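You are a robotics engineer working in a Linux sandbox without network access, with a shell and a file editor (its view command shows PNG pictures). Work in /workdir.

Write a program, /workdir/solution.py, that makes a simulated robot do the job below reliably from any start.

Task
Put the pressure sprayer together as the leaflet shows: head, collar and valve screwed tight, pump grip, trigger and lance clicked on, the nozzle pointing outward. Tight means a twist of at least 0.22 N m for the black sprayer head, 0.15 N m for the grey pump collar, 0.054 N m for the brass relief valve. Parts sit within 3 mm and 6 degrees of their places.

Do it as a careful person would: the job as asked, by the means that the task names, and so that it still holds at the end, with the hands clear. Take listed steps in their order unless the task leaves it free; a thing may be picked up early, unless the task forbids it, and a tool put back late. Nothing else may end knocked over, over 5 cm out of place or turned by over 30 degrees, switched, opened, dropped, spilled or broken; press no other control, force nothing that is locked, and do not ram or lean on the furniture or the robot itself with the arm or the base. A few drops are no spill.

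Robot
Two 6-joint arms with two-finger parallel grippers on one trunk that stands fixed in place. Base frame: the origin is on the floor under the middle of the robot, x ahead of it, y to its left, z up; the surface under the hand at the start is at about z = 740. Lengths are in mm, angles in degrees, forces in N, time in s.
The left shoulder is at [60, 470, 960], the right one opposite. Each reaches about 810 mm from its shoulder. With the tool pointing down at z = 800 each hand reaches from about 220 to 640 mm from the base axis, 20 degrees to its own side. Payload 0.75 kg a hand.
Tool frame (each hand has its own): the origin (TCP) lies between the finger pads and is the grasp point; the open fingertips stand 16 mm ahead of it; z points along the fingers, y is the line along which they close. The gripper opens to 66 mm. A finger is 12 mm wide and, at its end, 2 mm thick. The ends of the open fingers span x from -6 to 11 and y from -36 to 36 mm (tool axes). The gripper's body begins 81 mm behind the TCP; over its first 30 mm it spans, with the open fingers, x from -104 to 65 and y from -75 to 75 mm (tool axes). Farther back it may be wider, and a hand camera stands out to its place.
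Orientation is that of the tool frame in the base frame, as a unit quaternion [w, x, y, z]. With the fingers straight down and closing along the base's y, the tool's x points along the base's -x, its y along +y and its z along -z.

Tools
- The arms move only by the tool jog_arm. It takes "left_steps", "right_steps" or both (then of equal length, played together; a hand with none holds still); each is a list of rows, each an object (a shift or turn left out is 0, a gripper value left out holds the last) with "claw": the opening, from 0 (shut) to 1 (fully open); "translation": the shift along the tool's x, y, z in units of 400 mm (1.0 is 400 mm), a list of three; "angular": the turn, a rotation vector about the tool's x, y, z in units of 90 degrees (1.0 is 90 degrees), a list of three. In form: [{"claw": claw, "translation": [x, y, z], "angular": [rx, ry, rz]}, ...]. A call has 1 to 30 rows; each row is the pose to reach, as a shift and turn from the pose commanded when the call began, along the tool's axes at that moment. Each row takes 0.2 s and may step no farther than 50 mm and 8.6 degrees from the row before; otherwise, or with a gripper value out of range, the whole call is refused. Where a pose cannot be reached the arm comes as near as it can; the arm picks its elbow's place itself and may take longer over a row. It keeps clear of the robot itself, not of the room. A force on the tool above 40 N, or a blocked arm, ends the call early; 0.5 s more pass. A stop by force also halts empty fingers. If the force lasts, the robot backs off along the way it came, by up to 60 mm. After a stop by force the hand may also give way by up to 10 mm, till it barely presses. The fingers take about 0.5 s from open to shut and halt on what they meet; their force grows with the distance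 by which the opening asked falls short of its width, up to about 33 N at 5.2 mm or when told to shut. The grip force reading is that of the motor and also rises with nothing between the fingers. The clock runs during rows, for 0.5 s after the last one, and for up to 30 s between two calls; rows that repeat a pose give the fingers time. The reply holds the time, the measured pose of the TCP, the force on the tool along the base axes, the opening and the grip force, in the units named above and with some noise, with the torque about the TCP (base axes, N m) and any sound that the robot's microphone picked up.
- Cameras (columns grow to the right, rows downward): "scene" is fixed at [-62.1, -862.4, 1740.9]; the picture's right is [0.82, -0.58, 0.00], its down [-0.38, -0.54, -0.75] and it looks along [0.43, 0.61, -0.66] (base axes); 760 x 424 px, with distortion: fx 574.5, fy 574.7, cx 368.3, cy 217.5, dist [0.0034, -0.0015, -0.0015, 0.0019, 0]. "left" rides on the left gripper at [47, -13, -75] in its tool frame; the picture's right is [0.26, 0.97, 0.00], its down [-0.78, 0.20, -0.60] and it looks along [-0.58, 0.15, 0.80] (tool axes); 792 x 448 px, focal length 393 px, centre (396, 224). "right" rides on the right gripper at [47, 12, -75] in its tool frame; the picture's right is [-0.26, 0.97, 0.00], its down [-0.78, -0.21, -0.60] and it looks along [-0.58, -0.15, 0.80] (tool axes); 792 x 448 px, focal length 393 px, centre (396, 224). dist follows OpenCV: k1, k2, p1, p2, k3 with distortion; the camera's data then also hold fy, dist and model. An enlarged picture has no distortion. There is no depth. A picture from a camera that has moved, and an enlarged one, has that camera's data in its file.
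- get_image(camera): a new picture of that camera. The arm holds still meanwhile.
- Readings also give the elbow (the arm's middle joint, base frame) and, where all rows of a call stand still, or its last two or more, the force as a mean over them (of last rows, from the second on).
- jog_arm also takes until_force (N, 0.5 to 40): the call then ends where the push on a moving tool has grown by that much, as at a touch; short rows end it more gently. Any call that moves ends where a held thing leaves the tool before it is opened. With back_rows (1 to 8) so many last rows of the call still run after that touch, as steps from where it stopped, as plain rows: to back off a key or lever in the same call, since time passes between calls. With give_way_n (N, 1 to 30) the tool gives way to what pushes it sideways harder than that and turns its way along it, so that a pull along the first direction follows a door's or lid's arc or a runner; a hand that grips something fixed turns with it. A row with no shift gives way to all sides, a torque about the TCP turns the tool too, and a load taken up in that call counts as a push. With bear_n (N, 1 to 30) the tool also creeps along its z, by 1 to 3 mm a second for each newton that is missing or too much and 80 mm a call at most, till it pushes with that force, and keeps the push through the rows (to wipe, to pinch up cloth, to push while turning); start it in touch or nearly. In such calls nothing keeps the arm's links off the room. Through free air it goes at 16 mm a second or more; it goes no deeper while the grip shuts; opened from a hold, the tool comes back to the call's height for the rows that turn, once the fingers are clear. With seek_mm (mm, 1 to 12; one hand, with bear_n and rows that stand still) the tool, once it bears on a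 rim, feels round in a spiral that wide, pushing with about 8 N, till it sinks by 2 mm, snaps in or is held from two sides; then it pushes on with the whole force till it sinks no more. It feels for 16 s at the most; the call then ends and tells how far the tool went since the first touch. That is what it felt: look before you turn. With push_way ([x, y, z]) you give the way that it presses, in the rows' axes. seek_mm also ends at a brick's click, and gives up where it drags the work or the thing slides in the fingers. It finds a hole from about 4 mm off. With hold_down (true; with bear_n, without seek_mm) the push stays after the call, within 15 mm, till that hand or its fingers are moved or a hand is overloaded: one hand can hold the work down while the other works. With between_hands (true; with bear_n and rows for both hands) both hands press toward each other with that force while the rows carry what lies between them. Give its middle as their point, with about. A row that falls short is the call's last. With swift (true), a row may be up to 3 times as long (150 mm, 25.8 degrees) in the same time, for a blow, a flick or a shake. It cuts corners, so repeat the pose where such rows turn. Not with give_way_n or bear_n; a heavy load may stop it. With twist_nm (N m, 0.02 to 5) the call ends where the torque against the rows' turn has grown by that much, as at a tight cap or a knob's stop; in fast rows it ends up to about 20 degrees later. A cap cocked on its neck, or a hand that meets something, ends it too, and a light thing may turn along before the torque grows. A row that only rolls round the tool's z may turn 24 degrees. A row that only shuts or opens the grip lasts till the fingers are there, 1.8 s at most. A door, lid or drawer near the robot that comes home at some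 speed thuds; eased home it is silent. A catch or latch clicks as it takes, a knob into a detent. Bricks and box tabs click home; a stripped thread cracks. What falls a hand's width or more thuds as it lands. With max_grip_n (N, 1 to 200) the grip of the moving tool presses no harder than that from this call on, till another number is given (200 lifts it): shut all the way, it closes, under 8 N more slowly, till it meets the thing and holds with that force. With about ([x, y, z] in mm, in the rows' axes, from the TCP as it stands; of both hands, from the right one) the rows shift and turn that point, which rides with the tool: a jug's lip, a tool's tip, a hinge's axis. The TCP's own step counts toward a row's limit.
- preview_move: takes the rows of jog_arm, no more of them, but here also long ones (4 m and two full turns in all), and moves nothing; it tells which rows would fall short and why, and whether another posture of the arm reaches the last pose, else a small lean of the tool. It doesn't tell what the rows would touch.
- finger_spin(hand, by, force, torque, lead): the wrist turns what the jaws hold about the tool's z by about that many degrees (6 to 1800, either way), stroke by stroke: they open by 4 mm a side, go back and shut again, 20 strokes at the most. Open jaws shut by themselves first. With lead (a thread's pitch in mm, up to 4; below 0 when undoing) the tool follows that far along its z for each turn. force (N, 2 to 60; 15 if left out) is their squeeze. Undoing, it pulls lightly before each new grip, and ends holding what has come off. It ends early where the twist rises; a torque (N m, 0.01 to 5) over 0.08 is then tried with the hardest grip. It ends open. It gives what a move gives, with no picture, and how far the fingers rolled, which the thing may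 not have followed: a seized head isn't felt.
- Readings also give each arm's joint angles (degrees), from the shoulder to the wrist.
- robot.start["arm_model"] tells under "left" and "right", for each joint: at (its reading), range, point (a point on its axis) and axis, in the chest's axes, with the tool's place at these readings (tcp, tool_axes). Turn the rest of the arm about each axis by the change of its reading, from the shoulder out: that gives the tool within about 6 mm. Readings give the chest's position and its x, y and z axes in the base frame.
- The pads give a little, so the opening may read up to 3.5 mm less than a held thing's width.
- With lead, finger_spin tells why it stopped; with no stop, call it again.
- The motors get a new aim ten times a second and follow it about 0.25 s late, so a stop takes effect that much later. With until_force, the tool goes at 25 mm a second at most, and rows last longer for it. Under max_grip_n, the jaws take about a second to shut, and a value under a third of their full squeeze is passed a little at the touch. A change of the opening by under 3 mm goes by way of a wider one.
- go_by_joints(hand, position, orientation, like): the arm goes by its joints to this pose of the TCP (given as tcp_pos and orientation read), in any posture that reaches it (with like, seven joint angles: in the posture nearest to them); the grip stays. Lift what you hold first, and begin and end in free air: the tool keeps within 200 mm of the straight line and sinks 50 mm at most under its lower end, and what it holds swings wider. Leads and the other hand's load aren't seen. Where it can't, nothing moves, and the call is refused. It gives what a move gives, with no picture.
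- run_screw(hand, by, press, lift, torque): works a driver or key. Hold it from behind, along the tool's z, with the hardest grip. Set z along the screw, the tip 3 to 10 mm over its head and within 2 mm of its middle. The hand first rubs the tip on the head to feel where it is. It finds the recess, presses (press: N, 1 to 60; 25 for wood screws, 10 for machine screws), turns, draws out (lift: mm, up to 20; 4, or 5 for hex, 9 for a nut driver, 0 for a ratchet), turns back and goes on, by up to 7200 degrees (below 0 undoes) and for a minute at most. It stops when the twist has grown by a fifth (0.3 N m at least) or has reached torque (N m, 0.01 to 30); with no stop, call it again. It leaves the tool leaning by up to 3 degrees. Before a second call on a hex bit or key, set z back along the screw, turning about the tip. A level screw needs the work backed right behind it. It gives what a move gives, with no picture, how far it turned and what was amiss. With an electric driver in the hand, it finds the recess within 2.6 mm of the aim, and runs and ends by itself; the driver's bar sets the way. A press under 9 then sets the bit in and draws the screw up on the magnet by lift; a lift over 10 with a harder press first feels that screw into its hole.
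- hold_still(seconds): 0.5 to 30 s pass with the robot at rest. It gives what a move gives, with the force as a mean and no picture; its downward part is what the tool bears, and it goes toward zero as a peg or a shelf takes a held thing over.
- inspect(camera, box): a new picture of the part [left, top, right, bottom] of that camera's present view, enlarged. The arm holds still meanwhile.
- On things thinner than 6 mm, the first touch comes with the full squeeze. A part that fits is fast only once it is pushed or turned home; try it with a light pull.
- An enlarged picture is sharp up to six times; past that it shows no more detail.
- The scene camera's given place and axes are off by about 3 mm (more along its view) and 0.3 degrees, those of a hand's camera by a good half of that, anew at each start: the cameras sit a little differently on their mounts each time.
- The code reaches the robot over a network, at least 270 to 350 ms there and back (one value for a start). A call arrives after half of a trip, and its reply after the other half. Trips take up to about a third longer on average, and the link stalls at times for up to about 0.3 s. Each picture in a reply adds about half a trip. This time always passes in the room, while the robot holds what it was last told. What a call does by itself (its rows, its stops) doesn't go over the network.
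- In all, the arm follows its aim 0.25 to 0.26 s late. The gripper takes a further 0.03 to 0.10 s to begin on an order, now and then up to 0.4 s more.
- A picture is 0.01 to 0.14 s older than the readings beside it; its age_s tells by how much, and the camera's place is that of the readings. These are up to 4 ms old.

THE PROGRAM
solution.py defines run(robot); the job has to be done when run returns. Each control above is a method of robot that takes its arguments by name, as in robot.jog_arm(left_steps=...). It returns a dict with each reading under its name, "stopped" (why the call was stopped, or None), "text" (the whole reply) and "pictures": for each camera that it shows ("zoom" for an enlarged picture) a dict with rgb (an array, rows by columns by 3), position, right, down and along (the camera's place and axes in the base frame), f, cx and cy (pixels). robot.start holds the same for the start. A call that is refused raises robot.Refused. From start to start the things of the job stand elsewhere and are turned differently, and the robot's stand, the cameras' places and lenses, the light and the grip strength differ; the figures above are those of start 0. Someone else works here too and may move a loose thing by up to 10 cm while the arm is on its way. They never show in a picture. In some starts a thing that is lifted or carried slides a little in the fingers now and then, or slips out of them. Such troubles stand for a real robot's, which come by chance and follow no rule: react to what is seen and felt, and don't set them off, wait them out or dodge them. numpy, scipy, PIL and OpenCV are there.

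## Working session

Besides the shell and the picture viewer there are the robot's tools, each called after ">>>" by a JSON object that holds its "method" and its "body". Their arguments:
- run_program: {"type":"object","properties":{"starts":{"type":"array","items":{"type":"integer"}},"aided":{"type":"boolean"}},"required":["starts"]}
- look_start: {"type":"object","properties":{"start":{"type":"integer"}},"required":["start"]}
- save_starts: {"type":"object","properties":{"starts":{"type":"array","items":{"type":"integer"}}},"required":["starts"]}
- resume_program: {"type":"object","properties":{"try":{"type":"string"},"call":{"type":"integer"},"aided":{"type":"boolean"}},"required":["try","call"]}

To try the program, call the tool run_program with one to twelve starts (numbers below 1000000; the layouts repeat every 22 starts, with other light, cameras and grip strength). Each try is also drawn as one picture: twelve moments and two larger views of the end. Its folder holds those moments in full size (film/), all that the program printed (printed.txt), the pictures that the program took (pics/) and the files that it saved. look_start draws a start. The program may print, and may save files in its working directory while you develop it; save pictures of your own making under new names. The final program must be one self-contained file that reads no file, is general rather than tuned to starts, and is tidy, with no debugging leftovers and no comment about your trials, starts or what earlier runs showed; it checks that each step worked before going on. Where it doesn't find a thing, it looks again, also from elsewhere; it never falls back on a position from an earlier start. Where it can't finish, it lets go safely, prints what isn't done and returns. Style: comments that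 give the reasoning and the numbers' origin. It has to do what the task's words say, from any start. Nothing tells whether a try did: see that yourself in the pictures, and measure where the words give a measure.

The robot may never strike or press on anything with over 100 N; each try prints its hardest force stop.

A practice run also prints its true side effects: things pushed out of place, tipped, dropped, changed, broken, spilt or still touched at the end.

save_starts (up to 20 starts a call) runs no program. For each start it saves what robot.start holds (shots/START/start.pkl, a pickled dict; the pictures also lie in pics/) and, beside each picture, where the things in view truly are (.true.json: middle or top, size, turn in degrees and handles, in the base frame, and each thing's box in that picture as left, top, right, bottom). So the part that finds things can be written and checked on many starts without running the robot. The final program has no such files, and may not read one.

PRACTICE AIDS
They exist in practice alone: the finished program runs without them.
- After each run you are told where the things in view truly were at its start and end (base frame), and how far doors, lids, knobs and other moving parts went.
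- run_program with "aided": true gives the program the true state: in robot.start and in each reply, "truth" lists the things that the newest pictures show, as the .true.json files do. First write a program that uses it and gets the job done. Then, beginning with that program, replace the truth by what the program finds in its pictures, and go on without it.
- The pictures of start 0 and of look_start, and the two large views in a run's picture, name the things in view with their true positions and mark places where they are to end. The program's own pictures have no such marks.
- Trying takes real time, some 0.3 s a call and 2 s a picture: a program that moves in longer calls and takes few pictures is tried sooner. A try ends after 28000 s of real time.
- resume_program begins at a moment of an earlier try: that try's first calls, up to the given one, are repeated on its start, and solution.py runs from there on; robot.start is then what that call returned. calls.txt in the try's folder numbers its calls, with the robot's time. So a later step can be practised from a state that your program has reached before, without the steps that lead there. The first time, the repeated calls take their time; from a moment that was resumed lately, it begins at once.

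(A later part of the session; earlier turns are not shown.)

```bash
cd /workdir && cat src/30_arm.py src/60_pilot.py
```

```text
# --------------------------------------------------------------------------------------
# The arms
# --------------------------------------------------------------------------------------

# Link lengths as robot.start["arm_model"] gives them; the upper arm is 300 long with a 60 crank.
UPPER_ARM, CRANK, FOREARM, HAND = np.hypot(300, 60), np.arctan2(60, 300), 300.0, 200.0
FULL_OPENING = 66.0
ROW_MM, ROW_DEGREES, ROWS_PER_CALL = 45.0, 8.0, 30      # a little inside jog_arm's limits
STICTION = np.radians([0.3, 0.6, 0.5, 0.1, 0.1, 0.15])  # how far a joint's aim must lead before it moves
SAG = np.radians([0, 1.0, 0.5, 0, 0, 0])                # how far the joints hang below their aim
STIFFNESS = np.degrees([750, 4600, 4000, 1300, 650, 500])       # N mm a radian, from torque against lead
PADS = (0.0, 0.0, 10.0)                                 # where the fingers hold, in the tool frame

# The hand in the tool frame, measured in pictures taken by the other hand. A finger's y counts
# from its tip's inner face.
FINGER = Union(loft((16, 0, 10.5, 0, 2), (0, -7, 13, 1, 9), (-33, -21, 19, 3.4, 22), (-50, -29, 20, 4.6, 28),
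                    (-73, -21, 21, 6, 28)),
               loft((-36, 0, 21, 3.6, 23), (-44, 0, 27, 4.2, 26), (-54, 0, 28, 5, 28), (-66, 0, 21, 6, 28)))
PALM = Union(block((-40, 30), (-77, 77), (-100, -73)), block((-40, 30), (-40, 40), (-230, -100)),
             block((-115, -40), (-30, 30), (-138, -90)), block((30, 65), (-28, 28), (-100, -68)))
LIMB = block((-30, 30), (-35, 35), (-20, 320))
FINGER_SKIN, PALM_SKIN = FINGER.surface(20), PALM.surface(40)


def finger_frames(width):
    return [np.diag([1.0, side, 1, 1]) @ shift(y=width / 2) for side in (1, -1)]


def hand_skin(width):
    return np.vstack([PALM_SKIN] + [carry(frame, FINGER_SKIN) for frame in finger_frames(width)])


class Link:
    """Passes calls to the robot, keeps the newest readings and counts the snaps that were heard."""

    def __init__(self, robot):
        self.robot = robot
        self.readings = robot.start
        self.snaps = 0

    def call(self, name, **arguments):
        try:
            reply = getattr(self.robot, name)(**arguments)
        except self.robot.Refused as refusal:
            raise NoWay(f"{name} was refused: {refusal}") from refusal
        if "left_tcp_pos" in reply:
            self.readings = reply
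        self.snaps += any(sound in reply["text"].partition("heard:")[2] for sound in ("snap", "click"))
        return reply


class Arm:
    """One arm. `joints` are always the motors' angles; poses are true ones unless named read.

    What is read differs from the truth by `errors`: an offset in each joint, a twist of the
    camera on its mount and a twist of the arm's foot. They are measured at every start.
    """

    def __init__(self, link, side):
        self.link, self.side = link, side
        start = link.readings
        model = start["arm_model"][side]
        self.shoulder = np.add(model["point"][1], start["chest position"])
        self.limits = np.radians(np.delete(model["range"], 2, axis=0))
        self.errors = np.zeros(18)
        self.opening = FULL_OPENING
        self.slack = np.zeros(6)                # where each joint's aim lies in its friction band
        self.load = None                        # the part held
        axes = Rotation.from_matrix(np.transpose(model["tool_axes"])).as_matrix()
        self.aim = pose(axes, start[side + "_tcp_pos"])     # rows count from this commanded pose
        # The camera's mount as the task gives it; the two hands mirror each other.
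        mirror = 1 if side == "left" else -1
        right, along = unit(np.array([[0.255 * mirror, 0.967, 0], [-0.576, 0.152 * mirror, 0.803]]))
        axes = Rotation.from_matrix(np.c_[right, np.cross(along, right), along]).as_matrix()
        self.mount = pose(axes, [47.07, -12.42 * mirror, -75.44])
        # A picture's camera data differ from the tool's reading by a steady bias.
        given, read = camera_frame(start["pictures"][side]), self.aim @ self.mount
        self.picture_bias = (read[:3, :3] @ given[:3, :3].T, read[:3, 3] - given[:3, 3])

    def chain(self, joints):
        """Elbow, wrist and tool pose of the ideal arm."""
        waist = turn_z(joints[0])
        elbow = self.shoulder + waist @ turn_y(joints[1] + CRANK)[:, 2] * UPPER_ARM
        forearm = waist @ turn_y(joints[1] + joints[2] - np.pi / 2)
        wrist = elbow + forearm[:, 0] * FOREARM
        axes = forearm @ turn_x(joints[3]) @ turn_y(joints[4] + np.pi / 2) @ turn_z(joints[5])
        return elbow, wrist, pose(axes, wrist + axes[:, 2] * HAND)

    def solve(self, tool):
        """The ideal arm's joints for a tool pose (elbow up), or None beyond its reach."""
        wrist = tool[:3, 3] - tool[:3, 2] * HAND - self.shoulder
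        span = norm(wrist)
        if not 100 < span < UPPER_ARM + FOREARM:
            return None
        rise = np.arcsin(wrist[2] / span)
        upper = np.arccos((UPPER_ARM ** 2 + span ** 2 - FOREARM ** 2) / (2 * UPPER_ARM * span))
        lower = np.arccos((FOREARM ** 2 + span ** 2 - UPPER_ARM ** 2) / (2 * FOREARM * span))
        waist, shoulder = np.arctan2(wrist[1], wrist[0]), np.pi / 2 - rise - upper - CRANK
        m = (turn_z(waist) @ turn_y(lower - rise)).T @ tool[:3, :3]
        return np.array([waist, shoulder, upper + lower + CRANK, np.arctan2(m[1, 2], -m[2, 2]),
                         np.arccos(np.clip(m[0, 2], -1, 1)), np.arctan2(m[0, 1], -m[0, 0])])

    def foot(self, errors):
        return shift(*self.shoulder) @ twist_pose(errors[12:]) @ shift(*-self.shoulder)

    def tool_at(self, joints, errors=None):
        errors = self.errors if errors is None else errors
        return self.foot(errors) @ self.chain(joints + errors[:6])[2]

    def camera_at(self, joints, errors=None):
        errors = self.errors if errors is None else errors
        return self.tool_at(joints, errors) @ self.mount @ twist_pose(errors[6:12])

    def fingers(self, joints, width):
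        """The fingers as a solid in the base frame."""
        tool = self.tool_at(joints)
        return Union(*[Placed(FINGER, tool @ frame) for frame in finger_frames(width)])

    def bulk(self, joints):
        """The rest of the arm."""
        elbow, wrist, _ = self.chain(joints + self.errors[:6])
        return Union(Placed(PALM, self.tool_at(joints)), *[Placed(LIMB, pose(swing(UP, unit(end - start)), start))
                                                           for start, end in ((self.shoulder, elbow), (elbow, wrist))])

    def body(self, joints, width):
        return Union(self.fingers(joints, width), self.bulk(joints))

    def joints_for(self, tool, spare=0.0):
        """Joints for a true tool pose, or None if it is out of reach.

        `spare` (degrees) is kept from the limits, the stretched elbow and the straight wrist.
        """
        joints = self.solve(inverse(self.foot(self.errors)) @ tool)
        if joints is None:
            return None
        joints = joints - self.errors[:6]
        low, high = self.limits.T + np.radians(2 + spare) * np.array([[1], [-1]])
        low[2], low[4] = CRANK + np.radians(8 + 2.5 * spare), np.radians(9 + 2 * spare)
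        high[1] = self.limits[1, 1] - np.radians(0.7 + 0.3 * spare)      # the farthest parts need all of the shoulder
        return joints if np.all((low < joints) & (joints < high)) else None

    def reading(self, name):
        return self.link.readings[f"{self.side}_{name}"]

    def read_pose(self):
        """The quaternion is rounded to a tenth of a degree, so the joint angles refine it."""
        signs = [-1, 1, 1, -1, 1, -1] if self.side == "left" else 1
        by_joints = self.chain(np.radians(np.delete(self.reading("joint angles"), 2)) * signs)[2]
        by_quaternion = pose(Rotation.from_quat(np.roll(self.reading("orientation"), -1)).as_matrix())
        return pose(blend(by_joints, by_quaternion, 0.5)[:3, :3], self.reading("tcp_pos"))

    @property
    def joints(self):
        return self.solve(self.read_pose())

    @property
    def tool(self):
        return self.tool_at(self.joints)

    @property
    def width(self):
        return self.reading("grip_width")

    def picture_joints(self, picture):
        given = camera_frame(picture)
        read = pose(self.picture_bias[0] @ given[:3, :3], given[:3, 3] + self.picture_bias[1])
        return self.solve(read @ inverse(self.mount))

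    def go(self, joints):
        """One move by the robot's own planner. It leaves the commanded pose exactly known."""
        aim = self.chain(joints)[2]
        self.link.call("go_by_joints", hand=self.side, position=aim[:3, 3].tolist(), like=self.reading("joint angles"),
                       orientation=np.roll(Rotation.from_matrix(aim[:3, :3]).as_quat(), 1).tolist())
        self.aim, self.slack = aim, np.zeros(6)

    def send(self, aims, openings=None, **options):
        """Commands these read poses, one row each."""
        rows = list(zip(aims, openings or itertools.repeat(self.opening)))
        for first in range(0, len(rows), ROWS_PER_CALL):
            batch, steps = rows[first:first + ROWS_PER_CALL], []
            for aim, opening in batch:
                twist = pose_twist(inverse(self.aim) @ aim)
                steps.append({"angular": (twist[:3] / (np.pi / 2)).tolist(), "translation": (twist[3:] / 400).tolist(),
                              "claw": float(opening / FULL_OPENING)})
            reply = self.link.call("jog_arm", **{self.side + "_steps": steps}, **options)
            self.aim, self.opening = batch[-1]
            if reply["stopped"]:
                self.aim, self.slack = self.read_pose(), np.zeros(6)
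                raise Trouble(f"the {self.side} arm was {reply['stopped']}")

    def follow(self, waypoints, pace=1.0, rest=0):
        """Leads the aim through joint waypoints at `pace` times the top speed, then rests some rows."""
        aims, previous = [self.aim], self.solve(self.aim)
        for joints in waypoints:
            count = 1
            while True:
                steps = [aims[-1]] + [self.chain(previous + (joints - previous) * (i + 1) / count)[2]
                                      for i in range(count)]
                twists = np.array([pose_twist(inverse(a) @ b) for a, b in zip(steps, steps[1:])])
                excess = max(norm(twists[:, 3:]).max() / ROW_MM,
                             np.degrees(norm(twists[:, :3]).max()) / ROW_DEGREES) / pace
                if excess <= 1:
                    break
                count = int(np.ceil(count * excess))
            aims += steps[1:]
            self.slack, previous = np.clip(self.slack + joints - previous, -STICTION, STICTION), joints
        self.send(aims[1:] + aims[-1:] * rest)

    def nudge(self, change):
        """Turns the joints by `change`; the aim of one that reverses first crosses its friction band."""
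        take_up = np.where(change == 0, 0, np.sign(change) * STICTION - self.slack)
        begun = self.solve(self.aim) + take_up
        small = abs(change).max() < np.radians(1)
        self.follow([begun + change] if small else [begun, begun + change], 0.3, rest=1)

    def miss(self, target, point, joints):
        """The twist (base axes) that would bring this point of the tool to where `target` has it."""
        tool = self.tool_at(joints)
        return np.r_[turn_vector(target[:3, :3] @ tool[:3, :3].T), carry(target, point) - carry(tool, point)]

    def step_towards(self, target, point, tolerance):
        """Each joint that moves adds scatter, so this takes as few as will do, the wrist's first."""
        joints = self.joints
        miss = self.miss(target, point, joints) / tolerance
        slopes = np.transpose([miss - self.miss(target, point, joints + step) / tolerance for step in 1e-4 * np.eye(6)]) / 1e-4
        for used in ([3], [4], [1], [3, 4], [1, 4], [3, 4, 5], [1, 3, 4, 5], [0, 1, 3, 4, 5], [1, 2, 3, 4, 5], [0, 1, 2, 3, 4, 5]):
            change = np.zeros(6)
            change[used] = np.linalg.lstsq(slopes[:, used], miss, rcond=None)[0]
            if norm(miss - slopes @ change) < 0.6:
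                break
        return change

    def settle(self, target, tolerance, point=PADS, tries=8):
        """Tries to bring a point of the tool within `tolerance` (a spread) of the target.

        The joints stick and slip, so each try lands some 0.9 mm off at random.
        """
        for _ in range(tries):
            left = norm(self.miss(target, point, self.joints) / tolerance)
            if left < 1:
                break
            self.nudge(self.step_towards(target, point, tolerance) * (1.0 if left > 8 else 0.7))

    def sink(self, depth):
        """Lowers the tool by the shoulder alone, which shakes the other joints least."""
        self.nudge(np.eye(6)[1] * depth / norm((self.tool[:3, 3] - self.shoulder)[:2]))

    def set_fingers(self, opening, rows=2, **options):
        self.opening = float(np.clip(opening, 0, FULL_OPENING))
        self.send([self.aim] * rows, **options)

    def pressing(self, joints, force):
        """The aim at which the arm, held up at these joints, pushes with this force at its pads.

        The force readings are lost in the joints' friction, but the joints are good springs.
        """
        pads = np.array([carry(self.tool_at(joints + step), PADS) for step in 1e-4 * np.eye(7, 6)])
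        lead = (pads[:6] - pads[6]) / 1e-4 @ force / STIFFNESS
        return joints - SAG + lead + np.clip(lead, -STICTION, STICTION)

    def relax(self):
        """Takes the aim to where the arm stands, so that it pushes on nothing."""
        self.follow([self.joints - SAG], 0.3)
        self.slack = np.zeros(6)


# --------------------------------------------------------------------------------------
# Moving among the things
# --------------------------------------------------------------------------------------

ROOM = 20.0         # kept clear in long moves: the soft arm strays by up to 11 mm
POST_X = -200.0     # the robot's own post stands behind this
PLANTS_X = 230.0    # pot plants stand farther than this beyond the board's middle
LEVERS = np.array([600, 500, 400, 200, 200, 100])       # mm that the hand moves for a radian of each joint


class Pilot:
    """Plans and makes the arms' moves so that nothing is touched."""

    def __init__(self, rig, world):
        self.rig, self.world = rig, world
        self.random = np.random.default_rng(0)

    def gauge(self, arm, opening=None, ignore=(), alone=False):
        """A function that tells for given joints how far the arm and its load are from everything.

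        By default the hand is as it is now. `alone` leaves the other arm out.
        """
        opening = max(arm.width, arm.opening) if opening is None else opening
        load = None if arm.load in ignore else arm.load
        other = self.rig.other(arm)
        other_body, other_hand = other.body(other.joints, other.width), carry(other.tool, hand_skin(other.width))
        things = [thing for thing in self.world.things if thing not in ignore and thing is not load and thing.radius < 150]
        skins = [carry(thing.pose, thing.skin) for thing in things]
        centres, radii = np.array([thing.centre for thing in things]), np.array([thing.radius for thing in things])
        leaflet = Placed(self.world.fixtures["leaflet"].shape, self.world.board.local)
        own = np.vstack([hand_skin(opening)] + ([carry(load.local, load.skin[::3])] if load else []))

        def room(joints):
            tool, fingers, bulk = arm.tool_at(joints), arm.fingers(joints, opening), arm.bulk(joints)
            if load:
                fingers = Union(fingers, Placed(load.shape, tool @ load.local))
            points, body = carry(tool, own), Union(fingers, bulk)
            gaps = [(points[:, 2] - self.world.ground(points, 3.0)).min(), leaflet.distance(points).min(), 50,
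                    points[:, 0].min() - POST_X, self.world.board.local[0, 3] + PLANTS_X - points[:, 0].max()]
            if not alone:
                gaps += [other_body.distance(points).min() - 5, body.distance(other_hand).min() - 5]
            near = np.flatnonzero(body.distance(centres) - radii < min(gaps) + 10)
            if len(near):
                skin = np.vstack([skins[i] for i in near])
                gaps += [fingers.distance(skin).min(), bulk.distance(skin).min() - 10]      # only fingers need go close
            return min(gaps)

        return room

    def route(self, arm, goal):
        """Waypoints to these joints: straight, else over the things, else by a random tree from each end."""
        room, start = self.gauge(arm), arm.joints
        tools = arm.tool_at(start), arm.tool_at(goal)
        gaps = min(room(start), 14), min(room(goal), 14)

        def is_free(*waypoints):
            """Close to its ends the path may come as near to things as the ends themselves do."""
            for a, b in zip(waypoints, waypoints[1:]):
                for joints in a + spaced(abs(b - a) @ LEVERS, 25) * (b - a):
                    allowed = [gap - 2 + 0.15 * norm((arm.tool_at(joints) - end)[:3, 3]) for end, gap in zip(tools, gaps)]
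                    if room(joints) < min(ROOM, *allowed):
                        return False
            return True

        def detours():
            yield []
            for back, rise in itertools.product((0, 50), (30, 70, 120, 180, 250)):
                top = min(tool[2, 3] for tool in tools) + rise
                backed = [tool @ shift(z=-back) for tool in tools]
                high = [shift(z=max(0, top - tool[2, 3])) @ tool for tool in backed]
                yield [arm.joints_for(tool) for tool in (backed[0], *high, backed[1])]
                yield [joints - [0, max(0, top - tool[2, 3]) / 500, 0, 0, 0, 0] for joints, tool in zip((start, goal), tools)]

        for between in detours():
            if all(joints is not None for joints in between) and is_free(start, *between, goal):
                return [*between, goal]
        trees = [[start]], [[goal]]         # each branch is listed as its whole path from the root
        for _ in range(400):
            wish = start + self.random.uniform() * (goal - start) + self.random.normal([0, -0.2, 0, 0, 0, 0], 0.35)
            if arm.joints_for(arm.tool_at(wish)) is not None and room(wish) > ROOM:
                branches = [min(tree, key=lambda path: abs(path[-1] - wish) @ LEVERS) for tree in trees]
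                joined = [is_free(branch[-1], wish) for branch in branches]
                if all(joined):
                    return [*branches[0][1:], wish, *branches[1][::-1]]
                for tree, branch in itertools.compress(zip(trees, branches), joined):
                    tree.append([*branch, wish])
        return None

    def travel(self, arm, tool, ask=True):
        """A long move. The other arm goes out of the way if it has to."""
        goal, other = arm.joints_for(tool), self.rig.other(arm)
        if goal is None:
            raise NoWay(f"a pose is out of the {arm.side} arm's reach")
        crowded = self.gauge(arm)(goal) < min(self.gauge(arm, alone=True)(goal), ROOM) or self.apart(arm, goal) < 2 * ROOM
        waypoints = None if crowded and ask else self.route(arm, goal)
        if waypoints is None and ask:
            if not other.load:
                self.park(other)
            waypoints = self.route(arm, goal)
        if waypoints is None:
            raise NoWay(f"there is no free way for the {arm.side} arm")
        self.fly(arm, waypoints)

    @staticmethod
    def fly(arm, waypoints):
        arm.follow([joints - SAG for joints in waypoints], 0.6 if arm.load else 1.0, rest=1)

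    def approach(self, arm, tool, back):
        """Comes to `back` mm short of this pose; where it is tight there, the last stretch is slow and straight."""
        room, far = self.gauge(arm, alone=True), back
        while (arm.joints_for(tool @ shift(z=-far - 10)) is not None and far < back + 50
               and room(arm.joints_for(tool @ shift(z=-far), -2)) < 12):
            far += 10
        self.travel(arm, tool @ shift(z=-far))
        if far > back:
            arm.settle(tool @ shift(z=-far), spread(2, np.array([2, 2, 4])))
            self.glide(arm, tool @ shift(z=-back))

    def apart(self, arm, joints):
        """How far the hand would be from the other arm."""
        other = self.rig.other(arm)
        return other.body(other.joints, other.width).distance(carry(arm.tool_at(joints), hand_skin(FULL_OPENING))).min()

    @staticmethod
    def glide(arm, tool, pace=0.3):
        """A short straight move; the aim keeps its present lead over the joints."""
        start, joints = arm.tool, arm.joints
        count = int(norm(tool[:3, 3] - start[:3, 3]) / 12) + 1
        line = [arm.joints_for(blend(start, tool, (i + 1) / count), -1.5) for i in range(count)]
        if any(step is None for step in line):
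            raise NoWay(f"a straight move leads out of the {arm.side} arm's reach")
        middle, waypoints = arm.solve(arm.aim) - arm.slack - joints, []
        for before, step in zip([joints] + line, line):
            waypoints.append(step + middle + STICTION * np.clip((step - before) / np.radians(0.2), -1, 1))
        arm.follow([waypoints[0] - line[0] + joints] + waypoints, pace, rest=1)

    def park(self, arm):
        if norm((arm.tool - mirrored(arm, *PARKED))[:3, 3]) > 30:
            self.travel(arm, mirrored(arm, *PARKED), ask=False)

    def back_off(self, arm):
        """Draws the empty hand back along its fingers until it could open freely, or as far as it can."""
        room, target = self.gauge(arm, FULL_OPENING, alone=True), None
        for back in range(10, 101, 10):
            joints = arm.joints_for(arm.tool @ shift(z=-back), -1)
            if joints is None:
                break
            target = arm.tool_at(joints)
            if back >= 35 and room(joints) > 10:
                break
        self.glide(arm, shift(z=30) @ arm.tool if target is None else target)

    def watch(self, arm, points, distance=220.0, elevation=25.0, unlike=(), ignore=()):
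        """Takes the free hand to where its camera sees these points well, and not along `unlike`."""
        arm.opening = FULL_OPENING
        middle, room, found = points.mean(0), self.gauge(arm), []
        other = self.rig.other(arm)
        blockers = Union(other.body(other.joints, other.width), *[Placed(thing.shape, thing.pose) for thing in self.world.things
                         if thing not in ignore and norm(thing.centre - middle) < thing.radius + distance])
        sight = unit(np.array([0, 0, 20]) - arm.mount[:3, 3])       # the gap between the open fingertips
        for azimuth, pitch, roll in itertools.product(range(-180, 180, 15), range(25, 125, 12), (0, 180)):
            axes = tool_axes(azimuth, pitch, roll)
            way = axes @ sight
            for far in (distance, 1.4 * distance):
                eye = middle - far * way
                joints = arm.joints_for(pose(axes, eye - axes @ arm.mount[:3, 3]), 3) if way[2] < 0 else None
                if joints is not None:
                    cost = (abs(np.degrees(np.arcsin(-way[2])) - elevation) / 25 + far / distance + norm(joints - arm.joints) / 3
                            + sum(3 * (unit(way[:2]) @ seen[:2] / max(norm(seen[:2]), 0.4)) ** 4 for seen in unlike))
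                    found.append((cost, len(found), joints, eye))
        best = []
        for cost, index, joints, eye in sorted(found):
            if len(best) > 4 and cost > sorted(best)[4][0]:
                break
            if room(joints) > ROOM + 10:
                best.append((cost + 6 * blockers.hides(points, eye).mean(), index, joints))
        for _, _, joints in sorted(best)[:5]:
            if waypoints := self.route(arm, joints):
                return self.fly(arm, waypoints)
        raise NoWay(f"the {arm.side} hand finds no place to look from")
```

```bash
cd /workdir && cat src/65_grasps.py src/70_eyes.py src/75_hands.py
```

```text
# --------------------------------------------------------------------------------------
# Choosing the hand and the grasp
# --------------------------------------------------------------------------------------

PAD_X = 4.0     # the middle of the pads near the fingertips, along the tool's x


class Hold:
    """A place to take a part: `height` up its axis and `aside` of it, where it is `width` thick.

    `depth` is the pads' spot along the tool's z; `cost` ranks the hold among the part's others.
    """

    def __init__(self, height, width, depth, cost=0.0, aside=0.0, squeeze=200):
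        self.height, self.width, self.depth, self.cost = height, width, depth, cost
        self.aside, self.squeeze = aside, squeeze
        self.opening = min(FULL_OPENING, width + 18)

    def grasp(self, azimuth, pitch, roll):
        """The tool's pose in the part's frame. At pitch 90 it comes along the axis, from the top."""
        return shift(z=self.height) @ pose(tool_axes(azimuth, pitch, roll)) @ shift(-PAD_X, self.aside, -self.depth)


# For each part the best pitch and the holds. Long parts go in from high up, where the arm
# reaches only with a flatter hand. Deep holds come first, as they outlast a slide. The seal is
# taken lightly by its wall, so that it stays round.
HOLDS = {
    "flask": (60, [Hold(141, 42.4, 10), Hold(117, 53.8, 6, cost=0.6)]),
    "strainer": (70, [Hold(86.5, 42, 4), Hold(86.5, 42, 10, cost=1)]),
    "seal": (90, [Hold(2.1, 4, depth, cost, aside, squeeze=12) for aside in (19.2, -19.2) for depth, cost in ((13, 0), (15.5, 2))]),
    "head": (75, [Hold(34, 52, 7), Hold(57.5, 33, 11, cost=1)]),
    "barrel": (60, [Hold(116.5, 32.2, 4), Hold(116.5, 32.2, 10, cost=1)]),
    "rod": (60, [Hold(133, 8, 7), Hold(133, 8, 13.5, cost=1.5)]),
    "collar": (75, [Hold(9, 42.2, 10), Hold(11.5, 42.2, 10, cost=0.7)]),
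    "grip": (75, [Hold(20.5, 38, 6), Hold(21, 38, 12, cost=1)]),
    "valve": (65, [Hold(16, 15.8, 10), Hold(18, 15.8, 13, cost=1)]),
    "trigger": (75, [Hold(16.5, 20.6, 11), Hold(16.5, 20.6, 13, cost=1)]),
    "lance": (70, [Hold(26, 15.6, 8), Hold(25, 15.6, 11, cost=1)]),
}


def far_side(grasp):
    """In a ring's frame, the level direction from the pads that hold its wall to the opposite wall."""
    return -unit(carry(grasp, (PAD_X, 0, 13)) * [1, 1, 0])


def arriving(part, grasp):
    """The tool's pose in the frame of the part's place. The seal arrives with its far side dipped."""
    return pose(turn(np.cross(UP, far_side(grasp)) * np.radians(12))) @ grasp if part.name == "seal" else grasp


def strain(arm, tool):
    """How awkward a pose is for the arm: near a limit, the stretched elbow or the straight wrist."""
    joints = arm.joints_for(tool, 1.5)
    if joints is None:
        return np.inf
    _, shoulder, elbow, forearm, wrist, roll = np.degrees(joints)
    return (max(0, shoulder - 66) / 3 + max(0, 42 - elbow) / 15 + 0.4 * (forearm / 90) ** 2
            + max(0, 35 - wrist) / 15 + max(0, wrist - 110) / 10 + (roll / 170) ** 4)


def fits_hand(part, hold, grasp):
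    """Whether the hand, on its way in and while it shuts, touches the part with the pads alone."""
    for width, back in ((hold.width + 1, 0), (hold.opening, 0), (hold.opening, 15), (hold.opening, 35)):
        hand = Union(PALM, *[Placed(FINGER, frame) for frame in finger_frames(width)])
        if Placed(hand, grasp @ shift(z=-back)).distance(part.skin).min() < (3 if width == hold.opening else -0.5):
            return False
    return True


class Plan:
    """Which arm takes a part by which hold and grasp, and how the part arrives turned about its axis."""

    def __init__(self, cost, arm, hold, grasp, yaw):
        self.cost, self.arm, self.hold, self.grasp, self.yaw = cost, arm, hold, grasp, yaw


def plan_grasps(pilot, part, goals, any_yaw=True, pitches=(90, 80, 70, 60, 50, 45, 40, 35, 30, 20, 10, 0)):
    """The ways to take the part where it is and bring it to each goal, the best first."""
    options = []
    best_pitch, holds = HOLDS[part.name]
    for arm, hold, pitch, roll in itertools.product(pilot.rig.arms.values(), holds, pitches, (0, 180)):
        # A standing part is reached farthest straight from the shoulder, a lying one best from above.
        way = UP if abs(part.pose[2, 2]) < 0.8 else arm.shoulder - part.centre
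        azimuths = np.arange(0, 360, 15) + heading(way @ part.pose[:3, :3])
        grasps = [hold.grasp(azimuth, pitch, roll) for azimuth in azimuths]
        picks = [strain(arm, part.pose @ grasp) if (part.pose @ grasp)[2, 2] < -0.25 else np.inf for grasp in grasps]
        if min(picks) == np.inf:
            continue
        arrivals = [arriving(part, grasp) for grasp in grasps]
        places = [max(strain(arm, goal @ grasp) for goal in goals) for grasp in arrivals]
        # The hand's own camera sees the part's foot only within these angles from the tool's axis.
        foot = inverse(grasps[0])[:3, 3] - arm.mount[:3, 3]
        blind = not 10 < np.degrees(np.arctan2(-foot[0], foot[2])) < 60
        for i, pick in enumerate(picks):
            for j in range(len(grasps)) if any_yaw else [i]:
                cost = 0.5 * pick + places[j] + hold.cost + abs(pitch - best_pitch) / 40 + roll / 400 + 0.6 * blind
                if cost < np.inf:
                    options.append((cost, arm, hold, grasps[i], arrivals[j], azimuths[j] - azimuths[i]))
    gauges, rooms = {}, {}

    def room(arm, hold, grasp, picking):
        opening, frame = (hold.opening, part.pose) if picking else (hold.width + 8, goals[-1])
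        if (arm, opening) not in gauges:
            gauges[arm, opening] = pilot.gauge(arm, opening, [part], alone=True)
        key = arm, picking, id(grasp)
        if key not in rooms:
            rooms[key] = np.inf if not picking or fits_hand(part, hold, grasp) else -1
            for back in (0, 20, 45):
                joints = arm.joints_for(frame @ grasp @ shift(z=-back)) if rooms[key] > 0 else None
                rooms[key] = -1 if joints is None else min(rooms[key], gauges[arm, opening](joints))
        return rooms[key]

    plans = []
    for cost, arm, hold, taken, given, yaw in sorted(options, key=lambda option: option[0]):
        if len(plans) > 3 and cost > plans[3].cost:
            break
        if room(arm, hold, taken, True) > 0.8 and room(arm, hold, given, False) > 0.5:
            cost += 3 / room(arm, hold, taken, True) + 1 / room(arm, hold, given, False)
            rivals = [plan for plan in plans if plan.grasp is taken and plan.arm is arm]
            if all(cost < rival.cost for rival in rivals):
                plans = [plan for plan in plans if plan not in rivals] + [Plan(cost, arm, hold, taken, yaw)]
                plans.sort(key=lambda plan: plan.cost)
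    return plans[:4]


# --------------------------------------------------------------------------------------
# Looking for things and at them
# --------------------------------------------------------------------------------------

SEEN = 0.42     # in enlarged pictures a part matches by 0.45 to 0.9, an empty place by under 0.35


def doubt(thing, tilt, mm, yaw=None):
    """The spread of a thing's pose. The turn of a round thing about its axis can't be seen."""
    return spread([tilt, tilt, 0 if thing.turned else tilt if yaw is None else yaw], np.array(mm))


def ring(frame, radius, heights):
    return carry(frame, np.vstack([Lathe.circle(1, 0.6) * radius + UP * height for height in heights]))


class Eyes:
    """Keeps the world's things where the cameras see them."""

    def __init__(self, rig, world, pilot):
        self.rig, self.world, self.pilot = rig, world, pilot
        self.boards = {}

    def survey(self):
        """Looks over the table with all cameras, calibrates them and finds the board and the parts."""
        rig, world = self.rig, self.world
        for arm in rig.arms.values():
            arm.follow([arm.joints_for(mirrored(arm, *PARKED))])
            arm.go(arm.joints_for(mirrored(arm, *PARKED)))
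        for rise in (0, 15, 30):
            views = [rig.look("scene")] + [rig.zoom("scene", middle, 190) for middle in SCENE_DETAILS]
            for arm in rig.arms.values():
                for stop in [shift(z=rise) @ mirrored(arm, *stop) for stop in SURVEY]:
                    if arm.joints_for(stop) is not None:
                        arm.follow([arm.joints_for(stop)], rest=1)
                        views.append(rig.look(arm.side))
                arm.follow([arm.joints_for(mirrored(arm, *PARKED))])
            views = [view for view in views if view is not None]
            sightings, points = calibrate(rig, views)
            if min(sightings[side] for side in SIDES) > 150:
                break
        else:
            raise Trouble("the cameras show too little to calibrate them")
        tints = [Tints(view, self.boards) for view in views]
        world.find_board(tints)
        points = points[world.on_table(points)]
        level(rig, views, points, world.ground(points))
        world.fit_board(views)
        # Large parts come first: what is found hides no longer as a small part of its colour.
        for part in sorted(world.parts.values(), key=lambda part: (part.name not in HOLDERS, -part.radius)):
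            world.find(part, tints)
        for part in world.parts.values():
            if part.local is None:
                self.seek(part)

    def views(self, arms, points, margin=8.0):
        """Enlarged pictures of the points from those of these hands that see them."""
        views = [self.rig.zoom(arm.side, points, margin) for arm in arms]
        if not any(views):
            raise Trouble("no hand's camera looks that way")
        return [view for view in views if view is not None]

    def fit(self, views, doubts):
        """Fits the things to the views, and returns those that are seen. The others stay where they were."""
        before = {thing: thing.local for thing in doubts}
        quality = Fit(views, doubts, self.world.things).quality
        for thing in doubts:
            if quality[thing] < SEEN:
                thing.local = before[thing]
        return [thing for thing in doubts if quality[thing] >= SEEN]

    def search(self, views, thing, guesses, doubts):
        """Fits the thing from the few guesses whose edges lie closest to the pictures'. True if it is seen."""
        before, merits, best = thing.local, [], (SEEN, None)
        for thing.local in guesses:
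            sightings = [Sighting(view, thing, self.world.things, 12.0) for view in views]
            near = np.concatenate([(s.strengths * np.exp(-s.offsets ** 2 / 8)).max(1, initial=0) for s in sightings])
            merits.append(near.sum() / (len(near) + 10))
        for index in np.argsort(merits)[:-5:-1]:
            thing.local = guesses[index]
            quality = Fit(views, {thing: doubts}, self.world.things).quality[thing]
            if quality > best[0]:
                best = quality, thing.local
        thing.local = before if best[1] is None else best[1]
        return best[1] is not None

    def look_in_hand(self, arm, others=()):
        """Measures how the part sits in the fingers; it may have slid down or swung about the pads."""
        part = arm.load
        views = self.views([arm, *others], carry(part.pose, part.skin), 20)
        if not self.fit(views, {part: doubt(part, 4, 2.5)}):
            pads, down = np.add(PADS, (PAD_X, 0, 0)), -arm.tool[2, :3]
            guesses = [pose(turn_y(np.radians(angle)), pads + slide * down) @ shift(*-pads) @ part.local
                       for angle in range(-72, 73, 6) for slide in (0, 4, 8)]
            if not self.search(views, part, guesses, doubt(part, 4, 2.0)):
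                raise Trouble(f"the {part.name} is not to be seen in the fingers")

    def look_round(self, points, distance, elevation, picture, ignore=()):
        """Two pictures of the points from differing sides, by the nearest hands that are free."""
        arms = sorted((arm for arm in self.rig.arms.values() if not arm.load),
                      key=lambda arm: norm(arm.shoulder - points.mean(0)))
        views = []
        for arm in arms:
            with contextlib.suppress(NoWay):
                while len(views) < 2:
                    unlike = [unit(points.mean(0) - view.frame[:3, 3]) for view in views]
                    self.pilot.watch(arm, points, distance, elevation, unlike, ignore)
                    views += picture(arm)
        return views

    def confirm(self, part):
        """Looks closely at a loose part. True if it is there."""
        points = carry(part.pose, part.skin[::len(part.skin) // 20])
        views = self.look_round(points, 170 + 2 * part.radius, 45, lambda arm: self.views([arm], points, 15), [part])
        return bool(views and self.fit(views, {part: doubt(part, 4, 2.5)}))

    def seek(self, part, near=None):
        """Finds a loose part anew: first round a point, then all over the table."""
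        part.local = part.arm = None
        board = self.world.board.local
        areas = [carry(board, (x, y, 0)) for y in (-420, -140, 140, 420) for x in (-230, 20)]
        if near is not None:
            areas = [np.r_[near[:2], TABLE_Z]] + sorted(areas, key=lambda area: norm(area - near))
        tints = []
        for area in areas:
            views = self.look_round(ring(shift(*area), 70, [15]), 300, 55, lambda arm: [self.rig.look(arm.side)])
            views.append(self.rig.zoom("scene", area, 190))
            tints += [Tints(view, self.boards) for view in views if view is not None]
            if self.world.find(part, tints) > FOUND and self.confirm(part):
                return
            part.local = None
        raise Lost(f"the {part.name} is nowhere to be seen on the table")


# --------------------------------------------------------------------------------------
# Taking parts and putting them down
# --------------------------------------------------------------------------------------

STEADY = 24.0       # degrees: a part is put down only in a way that it doesn't easily fall from


class Hands:
    """Takes loose parts, however they lie, and lets go of them again."""

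    def __init__(self, rig, world, pilot, eyes):
        self.rig, self.world, self.pilot, self.eyes = rig, world, pilot, eyes

    def take(self, part, goals, any_yaw=True):
        """Grasps the part so that it can be brought to the goals, and returns the plan."""
        for _ in range(5):
            plans = plan_grasps(self.pilot, part, goals, any_yaw)
            if not plans:
                self.turn_over(part, goals, any_yaw)
            elif plan := self.grasp(part, plans):
                return plan
        raise Trouble(f"the {part.name} could not be taken")

    def grasp(self, part, plans):
        """Follows the first plan that has a free way. If the part has moved, finds it and returns None."""
        for plan in plans:
            with contextlib.suppress(NoWay):
                plan.arm.opening = plan.hold.opening
                self.pilot.approach(plan.arm, part.pose @ plan.grasp, 45)
                break
        else:
            raise Trouble(f"there is no free way to the {part.name}")
        arm, hold, expected = plan.arm, plan.hold, part.centre
        # Someone may move the part while the hand is on its way, so it is looked at twice more.
        for back, tolerance in ((20, spread(2, 2.5)), (0, spread(1.5, 1.3))):
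            views = self.eyes.views([arm], carry(part.pose, part.skin))
            across = np.hypot(0.7, 1.5 * norm(part.pose[:2, :3].T))     # it rests, so its height is known best
            if not self.eyes.fit(views, {part: doubt(part, 1, across, 2)}) or norm(part.centre - expected) > 8:
                self.pilot.back_off(arm)
                self.eyes.seek(part, expected)
                return None
            target = part.pose @ plan.grasp @ shift(z=-back)
            self.pilot.glide(arm, target)
            arm.settle(target, tolerance)
        arm.set_fingers(hold.width + 5)
        arm.set_fingers(0, rows=3, max_grip_n=hold.squeeze)
        # The pads give, so the opening reads up to 3.5 mm less than the width.
        if not max(1.0, hold.width - 4.5) < arm.width < hold.width + 2.5:
            raise Trouble(f"the fingers shut to {arm.width:.0f} mm on the {part.name}, not to {hold.width:.0f}")
        part.local, part.arm, arm.load = inverse(arm.tool) @ part.pose, arm, part
        return plan

    def lift(self, arm):
        """High enough to clear the board's cups."""
        rises = [rise for rise in (45, 35, 25) if arm.joints_for(shift(z=rise) @ arm.tool, -1) is not None]
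        self.pilot.glide(arm, shift(z=rises[0]) @ arm.tool if rises else arm.tool @ shift(z=-40))

    def release(self, arm):
        part = arm.load
        arm.relax()
        part.local, part.arm, arm.load = part.pose, None, None
        self.open(arm, arm.width + 9)
        self.pilot.back_off(arm)

    @staticmethod
    def open(arm, opening):
        arm.set_fingers(opening, rows=3, max_grip_n=200)

    def free_spots(self, part, wish):
        """Level places with room for the part and a hand, the nearest to `wish` first."""
        spots = carry(self.world.board.local, list(itertools.product(range(-250, 61, 30), range(-360, 361, 30), [0])))
        spots[:, 2] = self.world.ground(spots)
        clear = self.world.clearance(spots, [part]) - part.radius
        usable = (abs(self.world.off_board(spots)) > 0.7 * part.radius + 10) & (clear > 10)
        cost = norm(spots - wish) + 8 * np.maximum(0, 60 - clear)
        return spots[usable][np.argsort(cost[usable])]

    def put(self, arm, place):
        """Sets the held part down in this pose."""
        part = arm.load
        self.pilot.travel(arm, shift(z=30) @ place @ inverse(part.local))
        self.eyes.look_in_hand(arm)
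        for rise in (8, -1):
            self.pilot.glide(arm, shift(z=rise) @ place @ inverse(part.local))
            arm.settle(shift(z=rise) @ place @ inverse(part.local), spread(2, np.array([4, 4, 2])), tries=3)
        self.release(arm)
        part.local = place

    def put_aside(self, arm):
        """Sets the held part down wherever this grasp lets it rest."""
        part = arm.load
        room = self.pilot.gauge(arm, arm.width + 9, [part], alone=True)
        rests = [rest @ spin(yaw) for rest in part.rests(STEADY) for yaw in range(0, 360, 15 if part.turned else 360)]
        for spot in self.free_spots(part, part.centre)[:40:4]:
            places = [shift(*spot) @ rest for rest in rests]
            costs = [strain(arm, place @ inverse(part.local)) + strain(arm, shift(z=30) @ place @ inverse(part.local))
                     - 3 * place[2, 2] for place in places]
            for index in np.argsort(costs):
                if costs[index] < np.inf and room(arm.joints_for(places[index] @ inverse(part.local))) > 0:
                    return self.put(arm, places[index])
        raise Trouble(f"there is no place to put the {part.name} down")

    def turn_over(self, part, goals, any_yaw):
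        """No single grasp will do, so the part is first laid down where and how the next one will."""
        now, middle = part.local, carry(self.world.board.local, (-110, 0, 0))
        for wish in ((part.centre + middle) / 2, middle):
            spot, found = self.free_spots(part, wish)[0], []
            for rest in [rest for rest in part.rests(STEADY) if rest[2, 2] > -0.5]:
                place = shift(*spot) @ rest
                if round(heading(rest[:3, 0])) % 45 == 0:
                    first = plan_grasps(self.pilot, part, [shift(z=30) @ place, place], part.turned, range(80, -61, -20))
                    part.local = place
                    second = first and plan_grasps(self.pilot, part, goals, any_yaw)
                    part.local = now
                    if second:
                        found.append((first[0].cost + second[0].cost, first, place))
            if found:
                _, plans, place = min(found, key=lambda way: way[0])
                if plan := self.grasp(part, plans):
                    self.lift(plan.arm)
                    self.put(plan.arm, place @ spin(plan.yaw))
                return
        raise Trouble(f"no grasp reaches the {part.name} where it lies")
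```

```bash
cd /workdir && cat src/80_sprayer.py src/85_screwing.py
```

```text
# --------------------------------------------------------------------------------------
# The sprayer as it grows
# --------------------------------------------------------------------------------------

class Step:
    """How a part goes on. Heights are those of the part's foot above the flask's, read from pictures.

    seat: its height when home; `aside` of the flask's axis, along the head's x.
    mouths: the heights at which it has to find its way into or over another part, and that part.
    rest: how far above its seat it is let go. There a screw rests on its thread, and a tube slides home.
    play: how closely it is centred over a mouth.
    """

    def __init__(self, seat, mouths, rest=0.0, aside=0.0, play=0.6, clicks=False):
        self.seat, self.mouths, self.rest, self.aside = seat, mouths, rest, aside
        self.play, self.clicks = play, clicks


STEPS = {
    "strainer": Step(65, [(150, "flask")], rest=13, play=0.9),
    "seal": Step(153, [(161, "strainer")], rest=7),
    "head": Step(136, [(157.2, "seal"), (150, "flask")], rest=10, play=0.7),
    "barrel": Step(83, [(198, "head")], rest=13, play=1.0),
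    "rod": Step(87, [(201, "barrel")], rest=4, play=0.9),
    "collar": Step(188.9, [(215, "rod"), (201, "head")], rest=7.7, play=0.7),
    "grip": Step(214.3, [(229, "rod")], clicks=True),
    "valve": Step(173.15, [(182, "head")], rest=4, aside=VALVE_HOLE),
    "trigger": Step(173, [(182, "head")], aside=TRIGGER_HOLE, clicks=True),
    "lance": Step(167.8, [(182, "head")], aside=LANCE_HOLE, clicks=True),
}


class Sprayer:
    """The flask and the parts that are home on it. It stands free, so it is measured again and again."""

    def __init__(self, world, eyes):
        self.eyes, self.parts = eyes, world.parts
        self.flask, self.head = world.parts["flask"], world.parts["head"]
        self.fitted = []

    @property
    def anchor(self):
        """The part by which the whole is located."""
        return self.head if self.head in self.fitted else self.flask

    def frame(self, part=None):
        """The upright frame at the flask's foot, as this part shows it; x points to the lance."""
        part = part or self.anchor
        top = carry(part.pose, UP * part.skin[:, 2].max())
        foot = part.pose[2, 3] - (STEPS[part.name].seat if part.name in STEPS else 0)
        return shift(*top[:2], foot) @ spin(heading(self.head.pose[:3, 0]) if self.head in self.fitted else 0)

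    def place(self, part, height, by=None):
        """The pose of the part at this height over its seat's axis."""
        return self.frame(by) @ shift(STEPS[part.name].aside, 0, height)

    def offset(self, part):
        """The part's pose in the frame of its seat."""
        return inverse(self.place(part, STEPS[part.name].seat)) @ part.pose

    def align(self):
        """Takes all fitted parts along to where the anchor was seen."""
        frame = self.frame()
        self.flask.local = frame
        for part in self.fitted:
            part.local = frame @ shift(STEPS[part.name].aside, 0, STEPS[part.name].seat)

    def add(self, part):
        self.fitted.append(part)
        self.align()

    def outline(self):
        """Points round the sprayer's upper half, whichever way its handle points."""
        return ring(self.frame(), 88 if self.head.arm is None and self.holds(self.head) else 45, [90, 215])

    def holds(self, part):
        """Whether the part has found its way in."""
        step, offset = STEPS[part.name], self.offset(part)
        return norm(offset[:2, 3]) < 5 and -3 < offset[2, 3] < step.mouths[-1][0] - step.seat - 1.2 and offset[2, 2] > 0.98

    def locate(self, arms):
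        """Measures the sprayer from these hands. It may have been turned on the table, or moved."""
        views, anchor = self.eyes.views(arms, self.outline()), self.anchor
        if not self.eyes.fit(views, {anchor: doubt(anchor, 0, [3, 3, 1], 3)}):
            if not self.eyes.fit(views, {self.flask: doubt(self.flask, 0, [12, 12, 1])}):
                self.seek()
                raise Trouble("the sprayer is not where it stood")
            self.follow_flask()
        if anchor is self.head:
            self.find_handle(views)
        self.align()
        return views

    def follow_flask(self):
        if self.head in self.fitted:
            self.head.local = self.place(self.head, STEPS["head"].seat, self.flask)

    def find_handle(self, views):
        """Most of the head looks the same all round, so its handle alone has to match too."""
        head = self.head
        sightings = [Sighting(view, head, self.eyes.world.things, 1.2) for view in views]
        matches = np.concatenate([s.matches()[norm((s.points - head.pose[:3, 3])[:, :2]) > 30] for s in sightings])
        if matches.sum() / (len(matches) + 5) < SEEN:
            guesses = [head.local @ spin(yaw) for yaw in range(0, 360, 6)]
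            if not self.eyes.search(views, head, guesses, doubt(head, 0, [2, 2, 1.5], 3)):
                raise Trouble("the sprayer's head is not to be seen on the flask")

    @property
    def heading(self):
        return heading(self.frame()[:3, 0])

    def turn(self, angle):
        """Notes a turn of the whole sprayer."""
        self.head.local = self.head.local @ spin(angle)
        self.align()

    def seek(self):
        """Finds the flask anew, and what is on it."""
        near, fitted, self.fitted = self.flask.centre, self.fitted, []
        for part in fitted:
            part.local = None
        self.eyes.seek(self.flask, near)
        if fitted and self.flask.pose[2, 2] < 0.95:
            raise Lost("the sprayer lies on its side")
        self.fitted, self.head.local = fitted, self.flask.local if self.head in fitted else self.head.local
        self.follow_flask()
        self.align()

    def look_at(self, part, arms):
        """Measures a part that was let go on the sprayer. True if it is seen to have found its way in."""
        step, yaw = STEPS[part.name], spin(heading(self.offset(part)[:3, 0]))
        low, high = (self.place(part, height) @ yaw for height in (step.seat, step.seat + step.rest))
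        points = np.vstack([carry(frame, part.skin) for frame in (low, high)])
        views = self.eyes.views(arms, points[points[:, 2] > self.frame()[2, 3] + step.mouths[-1][0] - 15], 22)
        guesses = [self.place(part, height) @ yaw for height in np.arange(step.seat, min(step.mouths[0][0], step.seat + 30) + 1, 1.5)]
        if not self.eyes.search(views, part, guesses + [part.local], doubt(part, 2, 1.5)):
            return False
        anchor = self.anchor
        self.eyes.fit(views, {part: doubt(part, 1, 0.7), anchor: doubt(anchor, 0, [1.5, 1.5, 1], 1.5)})
        self.align()
        return self.holds(part)


# --------------------------------------------------------------------------------------
# Screwing
# --------------------------------------------------------------------------------------

class Thread:
    """A screwed part's lead (mm a turn) and the twist that the task asks for (N m), and how it is turned.

    The hand comes from above, presses with `press` N and rolls by `span` degrees. The pressed
    flask holds about 0.03 N m for each newton and then turns on the table; that makes a clutch,
    set to some twice the twist asked, which keeps the thread from stripping.
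    """

    def __init__(self, lead, twist, hold, press, span, lean=0.0):
        self.lead, self.twist, self.hold, self.press, self.span, self.lean = lead, twist, hold, press, span, lean


# The valve stands 21 mm from the pump grip: there the hand leans away, and its strokes are short.
THREADS = {
    "head": Thread(4.0, 0.22, Hold(37, 52, 8), press=14, span=330),
    "collar": Thread(3.0, 0.15, Hold(11, 42.4, 9), press=11, span=330),
    "valve": Thread(1.25, 0.054, Hold(19.5, 15.8, 10), press=5, span=40, lean=11),
}
ROLL_LIMIT = 168.0      # the wrist rolls 175 degrees each way
SEATED = 1.5            # a gap is measured to some 0.5 mm


def push(sprayer, part, force):
    """A downward force on the part that points into the flask's foot, and so doesn't tip it."""
    step = STEPS[part.name]
    return force * (sprayer.frame()[:3, :3] @ [-0.6 * step.aside / step.seat, 0, -1])


class Screwer:
    """Screws one part down from where it rests on its thread; the other hand watches."""

    def __init__(self, job, part):
        self.pilot, self.eyes, self.sprayer = job.pilot, job.eyes, job.sprayer
        self.part, self.thread = part, THREADS[part.name]
        self.opening = min(FULL_OPENING, self.thread.hold.width * 1.2 + 4.5)
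        ways = itertools.product(job.rig.arms.values(), (0, 180))
        self.arm, self.side = min(ways, key=lambda way: strain(way[0], self.grip_pose(way[1])))
        self.watcher = job.rig.other(self.arm)
        # Where the handle or the valve is in the fingers' circle, they rise to wind back.
        self.hemmed = part is self.sprayer.head or job.world.parts["valve"] in self.sprayer.fitted

    def grip_pose(self, roll, back=0.0):
        """The tool round the part, with the wrist's axis through it. At roll 0 the fingers shut across the handle."""
        hold, part = self.thread.hold, self.part
        towards = heading(self.sprayer.head.pose[:3, 0])
        return (shift(*carry(part.pose, UP * hold.height)) @ pose(tool_axes(towards, 90 - self.thread.lean, roll))
                @ shift(z=-hold.depth - back))

    def first_roll(self):
        """The roll at which a stroke begins, and how far the wrist can turn from there."""
        if self.thread.lean:
            return self.side - self.thread.span / 2, self.thread.span
        wrist = np.degrees(self.arm.solve(self.grip_pose(0))[5] - self.arm.errors[5])
        roll = -ROLL_LIMIT - wrist
        if self.hemmed:
            roll += max(0, (-roll + 15) % 180 - 30)     # within 15 degrees of square to the handle
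        return roll, min(self.thread.span, ROLL_LIMIT - wrist - roll)

    @staticmethod
    def rolling(aim, angle):
        """Rows that roll the hand. It winds back (below 0) faster than it screws."""
        count = int(abs(angle) / (10 if angle > 0 else 22)) + 1
        return [aim @ spin(angle * (i + 1) / count) for i in range(count)]

    def take_place(self):
        """Brings the open fingers round the part, wound back. Returns how far they can turn."""
        arm, (roll, span) = self.arm, self.first_roll()
        target = self.grip_pose(roll)
        joints = arm.joints_for(target, -1)
        if joints is None:
            raise NoWay(f"the {self.part.name} is out of the reach of an upright hand")
        if norm((arm.tool - target)[:3, 3]) > 40:
            arm.opening = self.opening
            self.pilot.approach(arm, target, 25)
        elif abs(joints[5] - arm.joints[5]) > 0.1:
            arm.send(self.rolling(arm.aim, np.degrees(joints[5] - arm.joints[5])))
        if norm((arm.tool - target)[:3, 3]) > 12:
            arm.settle(self.grip_pose(roll, 22), spread(3, np.array([2, 2, 6])))
            self.pilot.glide(arm, target)
        arm.settle(target, spread(np.array([1.5, 1.5, 4]), np.array([1.2, 1.2, 1.6])))
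        return span

    def strokes(self, angle, count=1):
        """Shuts, presses, turns, eases and opens; between strokes the hand winds back."""
        arm, rows = self.arm, []
        arm.relax()
        eased = arm.aim
        pressed = arm.chain(arm.pressing(arm.joints, push(self.sprayer, self.part, self.thread.press)))[2]
        between = [blend(eased, pressed, share) for share in np.linspace(0, 1, int(self.thread.press / 4) + 2)[1:]]
        for stroke in range(count):
            rows += [(aim, self.opening) for aim in self.rolling(eased @ spin(angle), -angle) + [eased] if stroke]
            rows += [(aim, 0) for aim in [eased, *between, *self.rolling(pressed, angle)]]
            rows += [(aim @ spin(angle), 0) for aim in [*between[::-1], eased, eased]]
            rows.append((eased @ spin(angle), self.opening))
        arm.send(*zip(*rows), max_grip_n=200)
        self.turned(angle)

    def turned(self, angle):
        if self.part is self.sprayer.head:
            self.part.local = self.part.local @ spin(-angle)
        if self.hemmed:
            self.pilot.glide(self.arm, self.arm.tool @ shift(z=-25))

    def mean_twist(self, count):
        """Turns on in small steps, and averages the readings, which scatter by 0.04 N m."""
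        twists = []
        for _ in range(count):
            self.arm.send(self.rolling(self.arm.aim, 4.0))
            twists.append(self.arm.reading("moment")[2])
        return np.mean(twists)

    def tighten(self):
        """One slow stroke. Returns the twist that the part bore, beyond the wrist's own friction."""
        arm, count = self.arm, 8
        friction = self.mean_twist(count // 2)
        arm.send(self.rolling(arm.aim, -2.0 * count))
        arm.relax()
        arm.set_fingers(0, max_grip_n=200)
        arm.follow([arm.pressing(arm.joints, push(self.sprayer, self.part, self.thread.press))], 0.15, rest=1)
        arm.send(self.rolling(arm.aim, 7.0))
        twist = self.mean_twist(count) - friction
        arm.relax()
        Hands.open(arm, self.opening)
        self.turned(7 + 4 * count)
        return twist

    def gap(self):
        """Looks how far the part still stands above its seat."""
        sprayer, part, arms = self.sprayer, self.part, [self.arm, self.watcher]
        offset = sprayer.offset(part)
        views = sprayer.locate(arms)
        part.local = sprayer.place(part, STEPS[part.name].seat + offset[2, 3]) @ spin(heading(offset[:3, 0]))
        if self.thread.lean:
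            views = self.eyes.views(arms, carry(part.pose, part.skin), 20)
        doubts = {part: doubt(part, 0.5, [1, 1, self.thread.lead], 4), sprayer.anchor: doubt(sprayer.anchor, 0, 0.7, 1)}
        if part not in self.eyes.fit(views, doubts) or not sprayer.holds(part):
            raise Trouble(f"the {part.name} is no longer seen on its thread")
        if part is sprayer.head:
            sprayer.find_handle(views)
        sprayer.align()
        return sprayer.offset(part)[2, 3]

    def begin(self):
        """Takes both hands to their places, and returns the gap."""
        sprayer, part = self.sprayer, self.part
        self.take_place()
        points = carry(part.pose, part.skin[::len(part.skin) // 40])
        self.pilot.watch(self.watcher, points, 310, 20, ignore=[part] if self.thread.lean else [part, sprayer.flask, *sprayer.fitted])
        return self.gap()

    def run(self):
        """Runs the part down in quick strokes, and near its seat in slow ones that feel the twist."""
        thread, sprayer, part = self.thread, self.sprayer, self.part
        gap = first = self.begin()
        turns, stalled, firm = 0.0, False, 0
        while firm < 2:
            span, left, twist = self.take_place(), 360 * gap / thread.lead, 0.0
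            gap_before, heading_before = gap, sprayer.heading
            if left < 75 or stalled:
                angle, twist = 39, self.tighten()
            else:
                count = int(np.clip((left - 60) / span, 1, 4)) if thread.lean else 1
                angle = min(span, left + 30) * count
                self.strokes(angle / count, count)
            turns, gap = turns + angle / 360, self.gap()
            dragged = abs(wrap(sprayer.heading - heading_before)) > 5
            stalled = gap < SEATED and (stalled or dragged or gap_before - gap < 0.4 * thread.lead * angle / 360)
            # A twist just over the mark may be noise, unless it comes twice or the flask turned along.
            sure = dragged or twist > thread.twist + 0.12
            firm = firm + 1 + sure if twist > 1.2 * thread.twist else 0
            if gap > SEATED + max(0, first - 0.5 * thread.lead * (turns - 1)):
                raise Trouble(f"the {part.name} doesn't go down its thread")
            if turns > first / thread.lead * 1.4 + 2:
                raise Trouble(f"the {part.name} doesn't get tight")
        if abs(gap) > SEATED:
            raise Trouble(f"the {part.name} is tight but not on its seat")
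        self.pilot.back_off(self.arm)

    def turn_sprayer(self, angle):
        """Turns the whole sprayer by this tight part, in the direction that tightens it."""
        wanted = self.sprayer.heading - angle
        self.begin()
        for _ in range(4):
            angle = (self.sprayer.heading - wanted + 20) % 360 - 20
            if angle < 8:
                break
            angle = min(angle + 3, self.take_place())
            self.strokes(angle)
            self.sprayer.turn(-angle)
            self.gap()
        self.pilot.back_off(self.arm)
```

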